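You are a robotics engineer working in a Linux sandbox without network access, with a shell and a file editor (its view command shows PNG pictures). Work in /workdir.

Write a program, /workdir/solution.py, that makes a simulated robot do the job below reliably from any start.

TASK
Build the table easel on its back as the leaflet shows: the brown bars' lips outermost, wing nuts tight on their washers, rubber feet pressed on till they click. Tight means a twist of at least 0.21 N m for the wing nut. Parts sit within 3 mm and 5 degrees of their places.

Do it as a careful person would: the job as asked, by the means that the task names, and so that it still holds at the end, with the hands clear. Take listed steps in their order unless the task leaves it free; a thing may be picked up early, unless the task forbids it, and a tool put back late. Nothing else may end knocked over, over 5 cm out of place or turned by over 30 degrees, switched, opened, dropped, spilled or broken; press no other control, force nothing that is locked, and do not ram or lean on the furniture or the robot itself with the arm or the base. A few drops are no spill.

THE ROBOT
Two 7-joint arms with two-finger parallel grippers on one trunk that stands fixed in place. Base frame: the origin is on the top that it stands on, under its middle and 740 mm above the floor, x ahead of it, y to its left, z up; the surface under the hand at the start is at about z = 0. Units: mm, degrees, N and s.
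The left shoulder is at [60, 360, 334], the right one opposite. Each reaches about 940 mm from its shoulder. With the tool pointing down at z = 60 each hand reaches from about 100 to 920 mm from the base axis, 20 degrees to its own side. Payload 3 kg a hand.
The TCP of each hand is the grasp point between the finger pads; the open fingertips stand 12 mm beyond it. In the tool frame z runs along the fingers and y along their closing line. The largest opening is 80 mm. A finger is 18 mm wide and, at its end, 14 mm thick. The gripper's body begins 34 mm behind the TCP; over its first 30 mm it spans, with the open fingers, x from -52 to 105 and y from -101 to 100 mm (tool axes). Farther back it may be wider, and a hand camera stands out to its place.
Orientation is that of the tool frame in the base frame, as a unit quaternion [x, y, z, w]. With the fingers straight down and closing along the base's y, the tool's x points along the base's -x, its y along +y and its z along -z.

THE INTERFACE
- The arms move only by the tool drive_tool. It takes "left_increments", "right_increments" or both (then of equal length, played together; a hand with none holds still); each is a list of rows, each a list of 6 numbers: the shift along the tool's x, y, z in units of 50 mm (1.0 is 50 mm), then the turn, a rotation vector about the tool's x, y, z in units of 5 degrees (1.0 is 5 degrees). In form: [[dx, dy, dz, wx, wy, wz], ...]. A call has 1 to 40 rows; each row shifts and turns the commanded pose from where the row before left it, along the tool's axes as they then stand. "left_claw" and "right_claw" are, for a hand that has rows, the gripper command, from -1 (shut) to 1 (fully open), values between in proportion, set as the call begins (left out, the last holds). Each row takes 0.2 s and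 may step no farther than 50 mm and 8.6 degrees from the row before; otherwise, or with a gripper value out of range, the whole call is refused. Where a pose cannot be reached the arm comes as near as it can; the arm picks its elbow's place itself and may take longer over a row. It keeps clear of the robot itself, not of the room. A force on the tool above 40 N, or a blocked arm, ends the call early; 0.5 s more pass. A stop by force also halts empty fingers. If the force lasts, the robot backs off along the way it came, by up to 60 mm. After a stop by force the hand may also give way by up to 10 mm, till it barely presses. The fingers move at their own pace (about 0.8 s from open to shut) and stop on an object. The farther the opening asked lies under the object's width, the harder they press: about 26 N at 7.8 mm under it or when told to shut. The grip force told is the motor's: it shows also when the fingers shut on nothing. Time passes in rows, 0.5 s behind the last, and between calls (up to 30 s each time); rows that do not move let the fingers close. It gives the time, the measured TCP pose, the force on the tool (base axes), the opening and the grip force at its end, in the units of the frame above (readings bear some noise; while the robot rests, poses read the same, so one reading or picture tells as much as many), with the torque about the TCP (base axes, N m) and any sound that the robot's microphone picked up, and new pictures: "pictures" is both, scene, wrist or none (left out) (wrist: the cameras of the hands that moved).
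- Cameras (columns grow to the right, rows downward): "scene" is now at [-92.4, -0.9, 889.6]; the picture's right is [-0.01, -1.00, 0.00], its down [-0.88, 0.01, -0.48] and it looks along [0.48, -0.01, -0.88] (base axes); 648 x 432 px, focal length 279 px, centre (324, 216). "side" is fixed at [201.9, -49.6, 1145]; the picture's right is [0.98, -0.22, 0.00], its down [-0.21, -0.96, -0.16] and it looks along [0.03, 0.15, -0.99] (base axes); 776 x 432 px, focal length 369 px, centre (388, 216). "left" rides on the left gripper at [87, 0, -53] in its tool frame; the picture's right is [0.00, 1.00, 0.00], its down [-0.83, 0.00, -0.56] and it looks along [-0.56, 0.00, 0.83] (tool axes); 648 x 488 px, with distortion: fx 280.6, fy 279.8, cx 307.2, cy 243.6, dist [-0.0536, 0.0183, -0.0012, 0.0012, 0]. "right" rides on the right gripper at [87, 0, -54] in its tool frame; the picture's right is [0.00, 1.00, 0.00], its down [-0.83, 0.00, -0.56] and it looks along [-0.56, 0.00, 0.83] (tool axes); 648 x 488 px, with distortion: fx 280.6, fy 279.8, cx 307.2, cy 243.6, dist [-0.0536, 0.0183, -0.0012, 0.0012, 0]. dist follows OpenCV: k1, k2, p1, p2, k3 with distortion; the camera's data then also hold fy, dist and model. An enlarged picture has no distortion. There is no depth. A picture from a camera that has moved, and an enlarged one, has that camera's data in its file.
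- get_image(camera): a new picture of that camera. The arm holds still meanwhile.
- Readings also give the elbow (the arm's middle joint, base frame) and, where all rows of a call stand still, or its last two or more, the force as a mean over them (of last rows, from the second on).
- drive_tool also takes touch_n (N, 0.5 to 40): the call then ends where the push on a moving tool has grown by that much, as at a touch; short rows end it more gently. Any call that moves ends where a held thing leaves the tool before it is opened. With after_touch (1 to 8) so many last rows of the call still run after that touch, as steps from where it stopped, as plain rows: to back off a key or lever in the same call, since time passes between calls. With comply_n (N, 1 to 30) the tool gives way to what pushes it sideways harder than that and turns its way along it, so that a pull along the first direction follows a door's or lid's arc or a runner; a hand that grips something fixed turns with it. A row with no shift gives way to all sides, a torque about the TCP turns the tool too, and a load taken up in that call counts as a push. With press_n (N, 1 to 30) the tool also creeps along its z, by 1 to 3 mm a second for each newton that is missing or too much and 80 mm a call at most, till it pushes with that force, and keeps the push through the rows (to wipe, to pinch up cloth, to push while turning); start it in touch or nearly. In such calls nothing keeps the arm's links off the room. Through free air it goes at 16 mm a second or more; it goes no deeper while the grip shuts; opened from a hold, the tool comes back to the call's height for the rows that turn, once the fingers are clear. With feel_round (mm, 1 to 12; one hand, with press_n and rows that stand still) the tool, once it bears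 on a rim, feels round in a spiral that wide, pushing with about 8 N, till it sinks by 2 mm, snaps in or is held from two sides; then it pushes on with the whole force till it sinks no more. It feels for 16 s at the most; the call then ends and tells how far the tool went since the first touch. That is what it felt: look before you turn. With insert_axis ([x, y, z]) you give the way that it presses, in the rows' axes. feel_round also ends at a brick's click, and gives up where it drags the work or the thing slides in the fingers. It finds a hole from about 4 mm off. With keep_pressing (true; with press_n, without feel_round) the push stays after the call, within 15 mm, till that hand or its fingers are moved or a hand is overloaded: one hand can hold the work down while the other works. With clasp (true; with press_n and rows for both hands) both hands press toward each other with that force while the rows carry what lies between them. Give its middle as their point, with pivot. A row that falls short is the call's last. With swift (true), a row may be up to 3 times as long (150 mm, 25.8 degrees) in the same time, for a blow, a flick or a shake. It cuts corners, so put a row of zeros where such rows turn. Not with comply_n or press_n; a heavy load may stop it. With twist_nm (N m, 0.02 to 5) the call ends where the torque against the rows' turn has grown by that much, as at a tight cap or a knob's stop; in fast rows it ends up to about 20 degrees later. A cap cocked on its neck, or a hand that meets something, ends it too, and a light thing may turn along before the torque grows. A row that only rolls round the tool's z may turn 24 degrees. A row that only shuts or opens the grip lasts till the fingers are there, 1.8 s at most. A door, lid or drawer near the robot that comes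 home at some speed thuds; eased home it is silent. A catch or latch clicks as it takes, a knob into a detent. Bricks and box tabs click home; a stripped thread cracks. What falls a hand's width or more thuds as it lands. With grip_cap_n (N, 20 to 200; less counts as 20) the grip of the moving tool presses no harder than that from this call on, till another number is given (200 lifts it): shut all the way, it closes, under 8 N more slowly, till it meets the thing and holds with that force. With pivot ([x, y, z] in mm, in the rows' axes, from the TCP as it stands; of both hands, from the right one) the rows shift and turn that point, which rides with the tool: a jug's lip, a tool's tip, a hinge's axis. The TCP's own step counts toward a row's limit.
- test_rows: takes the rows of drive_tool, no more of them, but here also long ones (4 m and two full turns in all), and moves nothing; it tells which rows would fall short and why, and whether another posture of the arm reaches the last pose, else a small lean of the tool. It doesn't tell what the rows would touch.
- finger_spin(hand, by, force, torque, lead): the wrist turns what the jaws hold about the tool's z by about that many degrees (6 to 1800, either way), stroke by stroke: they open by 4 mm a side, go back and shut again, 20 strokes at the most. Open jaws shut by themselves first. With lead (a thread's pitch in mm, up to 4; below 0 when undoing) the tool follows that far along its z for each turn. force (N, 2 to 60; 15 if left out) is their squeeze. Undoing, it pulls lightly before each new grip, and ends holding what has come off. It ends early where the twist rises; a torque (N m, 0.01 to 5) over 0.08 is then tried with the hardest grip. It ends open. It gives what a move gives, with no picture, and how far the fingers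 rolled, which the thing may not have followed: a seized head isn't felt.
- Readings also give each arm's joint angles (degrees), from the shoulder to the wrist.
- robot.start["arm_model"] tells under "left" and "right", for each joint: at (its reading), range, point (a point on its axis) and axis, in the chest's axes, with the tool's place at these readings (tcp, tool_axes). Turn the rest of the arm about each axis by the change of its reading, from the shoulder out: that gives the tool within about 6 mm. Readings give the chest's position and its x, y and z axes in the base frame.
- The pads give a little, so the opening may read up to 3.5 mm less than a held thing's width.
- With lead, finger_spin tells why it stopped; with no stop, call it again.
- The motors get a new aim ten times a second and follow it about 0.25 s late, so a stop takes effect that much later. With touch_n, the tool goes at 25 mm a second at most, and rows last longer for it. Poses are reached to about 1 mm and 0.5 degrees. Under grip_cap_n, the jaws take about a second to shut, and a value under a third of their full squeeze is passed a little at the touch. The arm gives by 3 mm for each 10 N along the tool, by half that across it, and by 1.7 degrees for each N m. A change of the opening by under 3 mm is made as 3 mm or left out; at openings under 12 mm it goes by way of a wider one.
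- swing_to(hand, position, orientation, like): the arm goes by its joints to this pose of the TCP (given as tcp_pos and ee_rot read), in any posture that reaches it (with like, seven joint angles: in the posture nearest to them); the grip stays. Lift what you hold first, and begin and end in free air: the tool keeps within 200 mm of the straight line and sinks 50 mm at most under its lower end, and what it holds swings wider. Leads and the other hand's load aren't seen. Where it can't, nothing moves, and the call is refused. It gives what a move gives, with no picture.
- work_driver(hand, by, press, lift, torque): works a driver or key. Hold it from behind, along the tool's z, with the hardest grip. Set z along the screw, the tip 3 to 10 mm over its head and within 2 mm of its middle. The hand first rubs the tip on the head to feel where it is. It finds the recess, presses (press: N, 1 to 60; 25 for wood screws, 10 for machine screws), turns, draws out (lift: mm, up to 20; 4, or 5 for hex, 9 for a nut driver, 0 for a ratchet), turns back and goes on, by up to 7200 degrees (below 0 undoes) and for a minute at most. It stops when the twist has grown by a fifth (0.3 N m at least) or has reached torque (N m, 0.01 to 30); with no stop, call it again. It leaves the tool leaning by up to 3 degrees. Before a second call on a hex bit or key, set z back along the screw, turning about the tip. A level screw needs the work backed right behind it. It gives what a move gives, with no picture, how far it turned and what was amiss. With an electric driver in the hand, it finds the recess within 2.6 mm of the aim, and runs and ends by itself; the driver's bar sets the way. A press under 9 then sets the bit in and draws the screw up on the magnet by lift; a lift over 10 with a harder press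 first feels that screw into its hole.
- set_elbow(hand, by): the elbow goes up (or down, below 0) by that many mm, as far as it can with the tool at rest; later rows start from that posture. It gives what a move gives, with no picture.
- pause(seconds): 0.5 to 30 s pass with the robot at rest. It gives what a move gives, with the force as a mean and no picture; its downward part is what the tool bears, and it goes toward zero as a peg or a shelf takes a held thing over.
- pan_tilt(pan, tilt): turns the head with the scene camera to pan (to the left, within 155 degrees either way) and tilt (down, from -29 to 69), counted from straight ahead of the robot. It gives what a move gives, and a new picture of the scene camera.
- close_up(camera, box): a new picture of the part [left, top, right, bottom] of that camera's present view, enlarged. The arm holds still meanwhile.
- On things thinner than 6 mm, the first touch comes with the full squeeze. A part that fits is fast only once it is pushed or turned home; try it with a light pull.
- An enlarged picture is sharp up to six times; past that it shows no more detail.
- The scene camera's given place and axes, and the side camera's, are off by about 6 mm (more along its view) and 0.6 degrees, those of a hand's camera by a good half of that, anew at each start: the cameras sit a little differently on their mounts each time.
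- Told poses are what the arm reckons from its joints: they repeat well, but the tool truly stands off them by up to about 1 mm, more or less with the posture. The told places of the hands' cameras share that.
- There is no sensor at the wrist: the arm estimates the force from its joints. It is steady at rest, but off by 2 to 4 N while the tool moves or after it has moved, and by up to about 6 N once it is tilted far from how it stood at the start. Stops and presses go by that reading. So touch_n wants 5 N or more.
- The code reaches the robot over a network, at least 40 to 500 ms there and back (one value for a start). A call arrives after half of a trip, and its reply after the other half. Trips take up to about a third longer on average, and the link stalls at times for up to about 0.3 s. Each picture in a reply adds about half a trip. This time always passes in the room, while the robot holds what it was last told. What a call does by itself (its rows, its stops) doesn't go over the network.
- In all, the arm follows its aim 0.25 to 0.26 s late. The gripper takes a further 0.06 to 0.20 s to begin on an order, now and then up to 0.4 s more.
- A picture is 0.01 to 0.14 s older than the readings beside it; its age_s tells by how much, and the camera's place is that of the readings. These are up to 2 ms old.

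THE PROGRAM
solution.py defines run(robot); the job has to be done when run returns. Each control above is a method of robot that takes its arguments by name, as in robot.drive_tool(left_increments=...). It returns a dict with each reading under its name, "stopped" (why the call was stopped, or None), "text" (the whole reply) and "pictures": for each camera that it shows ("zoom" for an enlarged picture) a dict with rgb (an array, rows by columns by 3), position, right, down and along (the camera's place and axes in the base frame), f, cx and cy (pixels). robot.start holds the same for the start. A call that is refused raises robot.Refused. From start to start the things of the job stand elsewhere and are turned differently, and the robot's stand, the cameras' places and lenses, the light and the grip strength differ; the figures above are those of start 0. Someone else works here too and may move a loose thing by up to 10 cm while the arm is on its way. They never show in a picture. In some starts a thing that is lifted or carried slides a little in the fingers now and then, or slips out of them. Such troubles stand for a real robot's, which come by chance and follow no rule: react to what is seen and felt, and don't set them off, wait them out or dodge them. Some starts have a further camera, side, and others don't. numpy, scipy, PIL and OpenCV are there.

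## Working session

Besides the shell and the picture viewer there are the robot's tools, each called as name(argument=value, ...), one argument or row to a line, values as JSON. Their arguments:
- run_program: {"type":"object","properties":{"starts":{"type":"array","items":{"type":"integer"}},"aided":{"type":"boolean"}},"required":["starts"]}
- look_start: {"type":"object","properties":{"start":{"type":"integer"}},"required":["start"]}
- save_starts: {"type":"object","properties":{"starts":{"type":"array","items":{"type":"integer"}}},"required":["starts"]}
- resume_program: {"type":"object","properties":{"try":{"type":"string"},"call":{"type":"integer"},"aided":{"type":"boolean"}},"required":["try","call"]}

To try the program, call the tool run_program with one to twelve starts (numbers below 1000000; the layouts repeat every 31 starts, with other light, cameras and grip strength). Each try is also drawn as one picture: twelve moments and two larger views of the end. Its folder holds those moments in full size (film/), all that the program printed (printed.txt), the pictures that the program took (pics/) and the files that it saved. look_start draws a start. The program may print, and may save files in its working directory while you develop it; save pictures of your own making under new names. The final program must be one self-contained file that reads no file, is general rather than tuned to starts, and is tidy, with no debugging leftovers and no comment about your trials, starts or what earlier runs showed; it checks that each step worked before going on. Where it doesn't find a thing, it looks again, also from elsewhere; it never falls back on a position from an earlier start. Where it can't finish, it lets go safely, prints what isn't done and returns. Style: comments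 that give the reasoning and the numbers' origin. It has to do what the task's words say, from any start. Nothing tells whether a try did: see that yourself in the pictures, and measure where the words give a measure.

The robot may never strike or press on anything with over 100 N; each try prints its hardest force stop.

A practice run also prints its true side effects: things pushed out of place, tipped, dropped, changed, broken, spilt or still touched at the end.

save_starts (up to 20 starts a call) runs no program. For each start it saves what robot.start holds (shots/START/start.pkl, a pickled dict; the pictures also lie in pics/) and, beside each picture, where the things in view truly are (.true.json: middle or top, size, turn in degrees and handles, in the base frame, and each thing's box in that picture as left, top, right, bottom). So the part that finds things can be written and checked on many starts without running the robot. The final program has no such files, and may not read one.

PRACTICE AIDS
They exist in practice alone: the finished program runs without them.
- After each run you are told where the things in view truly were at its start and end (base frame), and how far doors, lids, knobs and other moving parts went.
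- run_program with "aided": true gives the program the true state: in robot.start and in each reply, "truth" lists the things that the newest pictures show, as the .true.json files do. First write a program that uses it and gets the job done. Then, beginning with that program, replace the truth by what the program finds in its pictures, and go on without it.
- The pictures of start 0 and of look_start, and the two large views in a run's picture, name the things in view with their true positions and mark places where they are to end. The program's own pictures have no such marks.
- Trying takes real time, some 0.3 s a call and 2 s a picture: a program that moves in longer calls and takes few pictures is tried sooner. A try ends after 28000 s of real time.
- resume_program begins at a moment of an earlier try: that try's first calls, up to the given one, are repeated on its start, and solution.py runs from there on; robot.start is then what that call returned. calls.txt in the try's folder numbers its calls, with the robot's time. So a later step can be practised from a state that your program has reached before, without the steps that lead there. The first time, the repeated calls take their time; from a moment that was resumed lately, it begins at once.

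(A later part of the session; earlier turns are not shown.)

```bash
cd /workdir; ./lg 034 192 478 530 | grep -v "seen .* 0\.4[0-9] "; ./sp 034 192 484 497 250 | grep -v "close_up\|pause"; ls runs/034_start192/film
```

```text
478 930 STEP nut 2
478 930 move frame right [225 160 0] 59.99 
483 962 locate frame 0.77 [-0.53 0.25 0]
486 968 grip 21.6 18.5 25.5 [0.21 0.08 1.05]
488 969 in hand frame [0.28 0.54 -0.14 -0.2 -0.33 0.2] 0.87
492 976 TROUBLE a part slipped out of the fingers
522 1012 STEP nut 2
484 963.6 {right_claw: -0.05,right: 3x} | r p[326.1,402.1,47] F[1.3,-0.3,0.1] M[-0.07,-0.13,0.21] o38.5 q[44,71,39,68,-45,35,-180] 
485 966.1 {touch_n: 7,right: 8x} | r p[325.8,402.1,17.5] F[0.8,0.1,0.2] M[-0.04,-0.24,-0.06] o38.5 q[45,74,38,66,-46,34,-181] 
486 967.5 {right_claw: -1,right: 1x} | r p[325.5,402.1,17.4] F[0.2,0.6,0.1] M[0.03,-0.26,0.01] o21.6 q[45,74,38,66,-46,34,-181] 
489 971.5 {right: 5x} | r p[325.5,401.4,76.5] F[1.6,0.9,-3.4] M[-0.32,-0.15,0.09] o21.6 q[43,67,40,71,-45,37,-180] 
490 972.7 {right: 1x} | r p[325.6,400.8,100.6] F[0.7,1,-3.5] M[-0.05,-0.33,-0.1] o21.6 q[42,65,41,72,-44,38,-180] 
491 974.5 swing_to {hand: right,position: [336.94,443.65,233.68],orientation: [0.81,0.49,0.16,-0.27],like: [40.65,58.1,43.41,71.52,-35.84,28.7,-158.75]} | r p[337,443.5,233.6] F[2.3,0,-2.9] M[-0.03,-0.07,0.15] o21.6 q[40,58,44,71,-37,29,-158] 
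492 976.4 swing_to {hand: right,position: [344.13,462.38,375.22],orientation: [0.85,0.27,0.15,-0.42],like: [39.4,51.4,45.91,71.04,-27.78,18.89,-137.21]} | r p[345.8,459.7,380.7] F[1.7,0.2,0.1] M[0.17,-0.21,0.25] o0.0 q[39,51,47,71,-29,20,-136] the le
493 978.5 swing_to {hand: right,position: [469.68,282.27,328.58],orientation: [0.97,-0.07,0.1,-0.19],like: [28.17,31.56,35.83,89.15,-25.62,41.51,-100.09]} | r p[470.8,281.9,328.6] F[1,0,0.4] M[-0.04,-0.05,0.04] o0.0 q[29,32,35,89,-25,42,-100] heard: 
494 981.2 swing_to {hand: right,position: [546.33,7.01,315.8],orientation: [0.84,-0.52,0.12,0.03],like: [17.74,12.12,24.87,107.1,-22.34,63.32,-63.77]} | r p[545.9,7.5,315.8] F[1,-0.2,-0.9] M[-0.09,-0.13,0] o0.0 q[21,12,22,107,-22,63,-64] 
495 983.1 swing_to {hand: right,position: [480.46,-267.28,337.43],orientation: [-0.44,0.86,-0.16,-0.21],like: [7.31,-7.32,13.9,125.05,-19.06,85.12,-27.46]} | r p[480.1,-267,337.4] F[1.5,-0.3,-0.3] M[-0.09,-0.07,-0.14] o0.0 q[11,-7,11,125,-19,85,-27] 
496 985.2 swing_to {hand: right,position: [330,-590,400],orientation: [0.34,0.93,0.06,-0.16],like: [-29.31,-23.56,-9.48,130.02,-2.87,93.26,3]} | r p[329.3,-589.7,400.2] F[1.7,0.3,-0.5] M[0.01,-0.17,-0.13] o0.0 q[-29,-24,-10,130,-3,93,3] 
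497 987.2 swing_to {hand: left,position: [356.7,557.28,383.66],orientation: [-0.22,0.96,-0.05,-0.15],like: [-64.38,-26.61,26.58,132.55,8.47,90.36,-17.2]} | l p[357.1,557,383] F[0.9,-2.6,-0.3] M[0.07,-0.03,0.02] o19.0 q[-66,-27,28,132,9,90,-18] 
00_0s.png
01_36s.png
02_86s.png
03_132s.png
04_209s.png
05_294s.png
06_454s.png
07_633s.png
08_785s.png
09_919s.png
10_1135s.png
11_1273s.png
```

View /workdir/runs/034_start192/film.png

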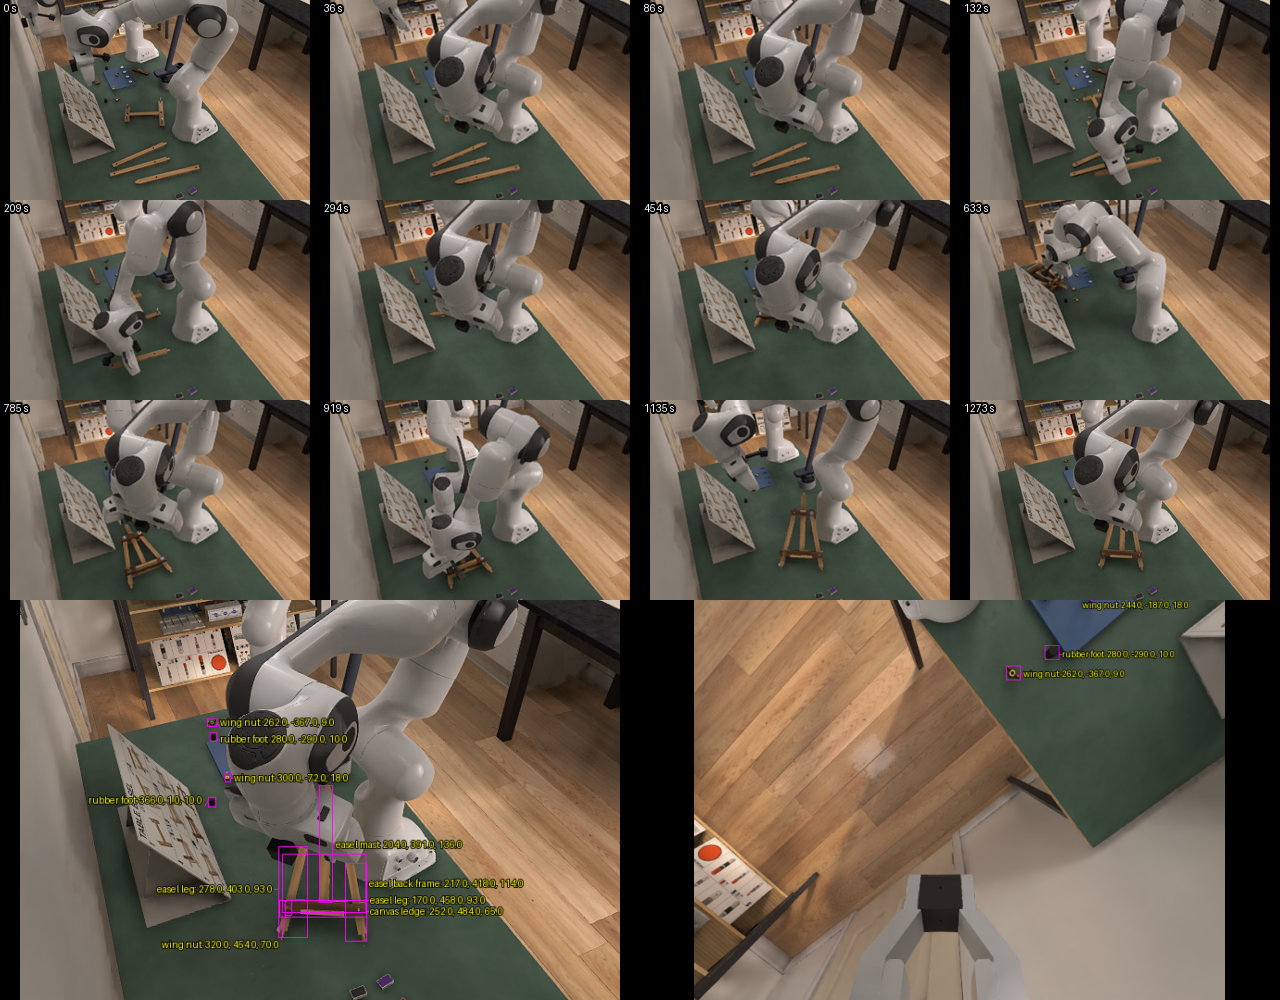

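```bash
cd /workdir; ./lg 034 191 185 270 | grep -v "seen .* 0\.4[0-9] " | head -60; ./sp 034 191 335 341 330 | grep -v "close_up\|pause";  ./sp 034 191 458 464 330 | grep -v "close_up\|pause"; ./sp 034 191 556 568 330 | grep -v "close_up\|pause"
```

```text
187 254 locate leg 0.98 [-1.55 0.11 0]
190 259 grip 17.3 14.5 21.5 [-0.36 0.1 0.05]
192 260 in hand leg [-0.92 0.11 0.18 0 -0.27 0.1] 1.00
193 263 TROUBLE a part slipped out of the fingers
199 268 seen ['leg'] [321 408 10] 75 leg 0.88 0 [345.2 412.47 0] 0
200 268 seen ['foot'] [305 559 10] 15 foot 0.63 87 [317.88 559.41 8.05] 176
200 268 STEP second leg
200 268 fetch second leg left [320.39 406.59 6] costs 0.8 0.0 0.4
204 275 locate leg 0.98 [-0.64 0.19 0]
207 280 grip 17.3 14.5 21.5 [0.33 0.04 -0.25]
209 281 in hand leg [-0.88 0.07 0.15 -0 -0.31 0.11] 1.00
214 292 in hand leg [0.02 0.02 -0.08 0.02 -0.02 0] 0.99
214 292 locate frame 0.96 [-0 -0.24 0]
221 304 left to go 0.08
225 308 laid second leg [0.44 -0.41 0.08 -0.03 -0.22 -0.17] 1.0 0.84
225 308 STEP ledge
225 308 fetch ledge right [533.36 -321.76 16] costs 0.0 0.0 0.2
229 315 locate ledge 0.96 [1.05 -0.85 0]
232 320 grip 23.5 20.5 27.5 [-1.01 0.01 -1]
234 321 in hand ledge [-0.3 0.13 0.14 0.28 -0.04 0.28] 0.89
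239 334 in hand ledge [0.08 -0.05 -0.43 0.36 -0.05 0.08] 0.76
239 334 locate frame 0.79 [0.12 0.48 0]
243 341 left to go 0.11
247 345 laid ledge [-1.02 -0.07 0.52 -0.16 0.19 -0.57] 1.7 0.59
247 345 STEP top bar
247 345 fetch top bar right [184.58 -424.55 12] costs 6.0 0.4 1.2
251 354 locate bar 0.99 [0.97 -0.22 0]
255 360 grip 23.5 20.5 27.5 [0.68 -0.82 -0.03]
257 361 in hand bar [0.24 -0.07 0.27 -0.24 -0.11 -0.1] 1.00
261 370 in hand bar [-1.42 0.07 -0.14 0.01 -0.06 1.15] 0.36
261 370 TROUBLE the top bar has slid too far in the fingers
266 383 set down bar [-0.72 -0.54 6.03]
270 387 locate bar 1.00 [-0.16 -0.21 0]
270 387 STEP top bar
270 387 fetch top bar right [267.2 274.11 12] costs 0.4 0.7 0.2
335 483.4 swing_to {hand: left,position: [250.19,15.68,138.38],orientation: [-0.58,0.8,-0.09,0.09],like: [-36.28,50.92,92.72,155.07,-85.57,61.17,-166.02]} | l p[250,15.2,138.2] F[-1.1,1.3,-0.4] M[0.09,-0.07,-0.2] o16.8 q[-36,49,93,155,-85,60,-166] 
336 swing_to {hand: left,position: [278.85,153.05,103],orientation: [0.87,-0.5,0,0],like: [-69.09,70.78,87.15,165.92,-87.9,70.68,-144.11]} REFUSED it found no way there; nothing moved
337 484.9 swing_to {hand: left,position: [292.57,178.68,77.76],orientation: [-0.61,0.78,0.11,0.09],like: [-57.48,57.38,84.42,160.23,-80.6,73.56,-186.27]} | l p[292.6,178.7,78.1] F[-1.9,-1.2,-0.8] M[0.21,-0.16,-0.09] o16.8 q[-57,55,84,160,-80,72,-187] 
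338 swing_to {hand: left,position: [282.75,166.51,86.61],orientation: [0.75,-0.66,-0.05,-0.05],like: [-63.24,63.09,85.82,163.16,-83.8,71.14,-165.4]} REFUSED it found no way there; nothing moved
339 486.1 {left: 6x} | l p[289.1,172.3,84.1] F[-2.7,0.2,1.9] M[0.13,-0.2,-0.22] o16.8 q[-60,58,86,161,-80,71,-177] left hand out of reach,approached as far as the arm can: row 2 (row 2: the arm would meet the robots body; short by 3.0 mm and 4.0 degrees) / 
340 487.3 {left: 1x} | l p[289.1,172.6,90] F[-1.3,-0.9,1] M[0.23,-0.13,-0.19] o16.8 q[-62,66,87,161,-82,78,-176] 
341 488.6 {left: 1x} | l p[289.3,172.2,99.8] F[-0.4,-0.3,1.9] M[0.06,-0.02,-0.19] o16.8 q[-63,75,88,161,-84,87,-176] 
459 690.1 {right_claw: -0.3,right: 1x} | r p[50.6,-75.9,45.7] F[-1.9,1.4,-0.5] M[-0.11,-0.1,-0.03] o27.8 q[-8,40,61,166,127,24,-32] 
460 692.6 {touch_n: 7,right: 9x} | r p[51.3,-76.4,16] F[-2.5,-0.6,-1.1] M[0.06,-0.03,-0.07] o27.8 q[0,44,51,162,127,27,-37]  / stops so far: 1,the hardest at 40 N / stopped in row 9 (right hand): the force on the tool passed its limit at 40 N (the readings are from after the stop); 
461 693.4 {right: 1x} | r p[51.3,-76.3,15.9] F[-2.4,-0.6,-1.1] M[0.07,-0.03,-0.07] o27.8 q[0,44,51,162,127,27,-37]  / stops so far: 1,the hardest at 40 N
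462 694.5 {right_claw: -1,right: 1x} | r p[51.6,-76.2,17.2] F[-0.9,1.2,-0.9] M[-0.05,0.13,0.16] o2.2 q[-1,44,51,162,127,27,-37]  / stops so far: 2,the hardest at 40 N / stopped in row 1 (right hand): the force on the tool passed its limit at 40 N (the readings are from after the stop); 
463 695.6 {right_claw: -0.74,right: 1x} | r p[51.6,-76.2,17.1] F[-0.8,1.3,-0.9] M[-0.07,0.13,0.18] o10.1 q[-1,44,51,162,127,27,-37]  / stops so far: 2,the hardest at 40 N
464 697.8 {right: 8x} | r p[50.9,-76.9,89.8] F[-1.1,0.6,-1.4] M[-0.03,0.12,-0.01] o10.1 q[-25,37,82,170,126,19,-22]  / stops so far: 2,the hardest at 40 N
556 878.4 {right_claw: -0.52,right: 6x} | r p[162.4,103.3,90.5] F[1.9,0.5,-0.6] M[-0.1,0.15,-0.01] o19.2 q[117,19,-36,141,26,26,-41]  / stops so far: 3,the hardest at 40 N
559 880.9 {left_claw: -0.17,left: 1x} | l p[406.6,153.3,27.4] F[-0.8,-1.6,0.4] M[0.22,-0.08,-0.09] o33.4 q[49,23,-19,143,46,35,18]  / stops so far: 3,the hardest at 40 N
560 882.1 {left: 3x} | l p[406,152.8,83.1] F[-2,0.9,-0.1] M[-0.07,-0.15,-0.25] o33.4 q[51,12,-23,146,35,39,26]  / stops so far: 3,the hardest at 40 N
561 884.6 {right: 35x} | r p[233.9,77.4,240.1] F[0.3,0.6,1] M[-0.27,-0.14,0.09] o19.2 q[121,-8,-54,138,-3,49,-17] right hand out of reach,approached as far as the arm can: row 8 (row 8: the arm would meet the other arm; short by 23.0 mm and 4.0 degrees) /  / stops so far: 3,the hardest at 40 N
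562 885.5 {left: 1x} | l p[406.2,152.7,90.1] F[-1,-0.3,1] M[0.09,-0.08,-0.24] o33.4 q[51,11,-24,146,34,40,28]  / stops so far: 3,the hardest at 40 N
563 886.6 {right: 28x} | r p[233.7,77.1,240] F[0.4,0.8,0.8] M[-0.27,-0.11,0.09] o19.2 q[121,-8,-54,138,-3,49,-17] right hand out of reach,approached as far as the arm can: row 1 (row 1: the arm would meet the other arm; short by 27.0 mm and 4.0 degrees) /  / stops so far: 3,the hardest at 40 N
564 887.7 {right: 28x} | r p[233.7,77.1,240] F[0.4,0.8,0.8] M[-0.3,-0.12,0.09] o19.2 q[121,-8,-54,138,-3,49,-17] right hand out of reach,approached as far as the arm can: row 1 (row 1: the arm would meet the other arm; short by 27.0 mm and 4.0 degrees) /  / stops so far: 3,the hardest at 40 N
565 888.8 {right: 28x} | r p[233.7,77.1,240] F[0.4,0.8,0.9] M[-0.29,-0.12,0.08] o19.2 q[121,-8,-54,138,-3,49,-17] right hand out of reach,approached as far as the arm can: row 1 (row 1: the arm would meet the other arm; short by 27.0 mm and 4.0 degrees) /  / stops so far: 3,the hardest at 40 N
566 898.1 {right: 28x} | r p[233.7,77.1,240] F[0.5,0.9,0.8] M[-0.3,-0.11,0.09] o19.2 q[121,-8,-54,138,-3,49,-17] right hand out of reach,approached as far as the arm can: row 1 (row 1: the arm would meet the other arm; short by 27.0 mm and 4.0 degrees) /  / stops so far: 3,the hardest at 40 N
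567 902.6 {left: 16x} | l p[329.3,590.9,399.7] F[-0.9,-0.2,0.3] M[0.15,-0.18,-0.14] o33.4 q[20,-38,-48,129,-20,98,24]  / stops so far: 3,the hardest at 40 N
568 905.2 {right: 10x} | r p[421.2,-109.4,68.3] F[3.1,0.4,0.6] M[-0.25,0.35,0.09] o19.2 q[93,24,-50,150,-7,14,-85]  / stops so far: 3,the hardest at 40 N
```

```bash
cd /workdir; ./lg 034 191 325 345;  ./lg 034 191 445 470; ./lg 034 191 545 600; ./lg 034 191 660 800| grep -v "seen .* 0\.4[0-9] "
```

```text
325 470 seen ['washer'] [265 -185 18] 15 washer 0.89 0 [265.46 -185.55 17] 0
328 474 grip 16.8 13.5 20.5 [0.34 0.55 -0.1]
339 486 TROUBLE the left arm fell short or met something
448 671 locate frame 0.81 [0.56 0.74 0]
448 671 fetch nut 1 right [46.56 -71.85 8.85] costs 5.4 6.3 0.3
458 689 seen ['nut'] [47 -72 9] 15 nut 0.75 0 [47.77 -72.44 -0] 0
462 694 TROUBLE the right arm fell short or met something
464 698 STEP nut 1
464 698 fetch nut 1 right [47.77 -72.44 8.85] costs 5.4 6.0 0.3
468 702 seen ['nut'] [48 -72 9] 15 nut 0.71 0 [41.04 -62.14 -0] 0
553 873 stroke 0 36 STOP opening 11.5 torque 0.10 z 53.5
554 875 stroke 36 49 STOP opening 11.3 torque 0.09 z 54.2
555 876 stroke 49 58 STOP opening 11.5 torque 0.06 z 54.4
558 880 on stud nut 1 [-0.61 0.2 0.04 0 0 18.36] 0.84
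560 882 STEP nut 2
560 882 fetch nut 2 left [421.3 -107.91 8.85] costs 2.0 0.2 0.2
561 885 TROUBLE the right arm fell short or met something
562 886 STEP nut 2
562 886 fetch nut 2 left [421.3 -107.91 8.85] costs 2.0 0.2 0.2
563 887 TROUBLE the right arm fell short or met something
563 887 STEP nut 2
563 887 fetch nut 2 left [421.3 -107.91 8.85] costs 2.0 0.2 0.2
564 888 TROUBLE the right arm fell short or met something
564 888 STEP nut 2
564 888 fetch nut 2 left [421.3 -107.91 8.85] costs 2.0 0.2 0.2
565 889 TROUBLE the right arm fell short or met something
565 889 STEP nut 2
565 889 move frame left [300 120 0] 59.99 
566 898 TROUBLE the right arm fell short or met something
566 898 STEP nut 2
566 898 fetch nut 2 right [421.3 -107.91 8.85] costs 2.0 0.9 0.5
571 908 seen ['nut'] [421 -108 9] 15 nut 0.85 0 [422.2 -108.22 0] 0
574 912 grip 12.0 8.5 15.5 [-0.3 0.22 0.7]
582 922 in hand nut [0.3 -0.19 0.08 -0.11 -1.12 -0.93] 0.88
583 922 stud [-1.75 -0.09] 0.95
589 931 depth 4.39 4.39
593 935 on stud nut 2 [0.08 -0.04 0.1 0 0 0.72] 0.87
593 935 STEP tightening nut 2
598 947 locate frame 0.74 [-0.29 -1.09 0]
668 1098 seen ['nut'] [102 -185 9] 15 nut 0.87 0 [102.83 -185.33 -0] 0
671 1103 grip 10.6 8.5 15.5 [0.17 -0.07 1.2]
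682 1119 in hand nut [7.14 -0.06 2.27 0.05 -15.02 -0.69] 0.64
685 1122 stud [0.78 -0.57] 0.86
688 1126 depth 3.83 4.39
692 1130 on stud nut 3 None 0.50
693 1130 locate frame 0.74 [-0.56 0.44 0]
694 1130 on stud nut 3 None 0.50
694 1130 TROUBLE the nut 3 is not on its stud
699 1140 seen ['frame'] [302 47 10] 98 frame 0.76 0 [276.44 80.28 0] 0
711 1152 STEP nut 3
711 1152 fetch nut 3 right [454.28 -310.51 8.85] costs 0.0 0.0 0.2
715 1159 seen ['nut'] [454 -311 9] 15 nut 0.85 0 [455.16 -311.18 -0] 0
718 1164 grip 12.5 8.5 15.5 [-0.36 0.28 -0.3]
723 1174 in hand nut [0.94 0.07 0.23 -0.34 -3.5 0.15] 0.73
724 1174 stud [-0.95 -0.02] 0.77
731 1184 depth 1.79 4.39
732 1185 depth 1.59 4.39
733 1202 felt [5.74 0.76 -2.5]
737 1206 in hand nut [0.16 0.22 0 -0.54 0.1 -1.82] 0.46
738 1206 stud [-1.07 -1.59] 0.54
739 1206 locate frame 0.63 [-2.77 -2.34 -0]
740 1206 stud [-0.47 0.18] 0.61
744 1212 depth -3.80 4.39
745 1229 felt [-4.5 -1.94 -0.7]
749 1233 in hand nut [-2.88 0.02 -2.47 0.29 17.46 2.35] 0.62
752 1236 stud [0.48 -0.46] 0.28
753 1236 locate frame 0.17 [0.9 -2.27 0]
753 1236 seen ['frame'] [283 83 29] 15 frame 0.69 0 [282.16 77.38 0] 0
754 1236 stud [0.07 0.1] 0.88
761 1246 depth 0.61 4.39
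762 1263 felt [2.01 4.7 3.61]
766 1267 on stud nut 3 [-0.84 2.03 -0.42 0 0 4.08] 0.52
766 1267 STEP tightening nut 3
770 1273 locate frame 0.36 [-0.53 1.33 0]
770 1273 seen ['frame'] [292 82 32] 15 frame 0.62 0 [280.45 80.5 0] 0
773 1278 grip 17.3 15 22 [-0.61 -0.1 -0.2]
779 1285 on stud nut 3 None 0.50
780 1285 locate frame 0.78 [-0.65 0.58 -0]
781 1285 on stud nut 3 None 0.50
782 1285 locate frame 0.78 [-0.05 0.11 0]
782 1285 TROUBLE the nut 3 was not made out on its stud
785 1291 STEP tightening nut 3
790 1298 locate frame 0.56 [0.43 -0.18 0]
790 1298 seen ['frame'] [290 85 32] 15 frame 0.62 0 [280.18 81.02 0] 0
793 1303 grip 17.3 15 22 [-0.28 0.27 -1]
797 1309 on stud nut 3 None 0.50
798 1309 locate frame 0.79 [-0.5 0.41 0]
799 1309 on stud nut 3 None 0.50
800 1309 locate frame 0.79 [0.07 -0.09 0]
800 1309 TROUBLE the nut 3 was not made out on its stud
```

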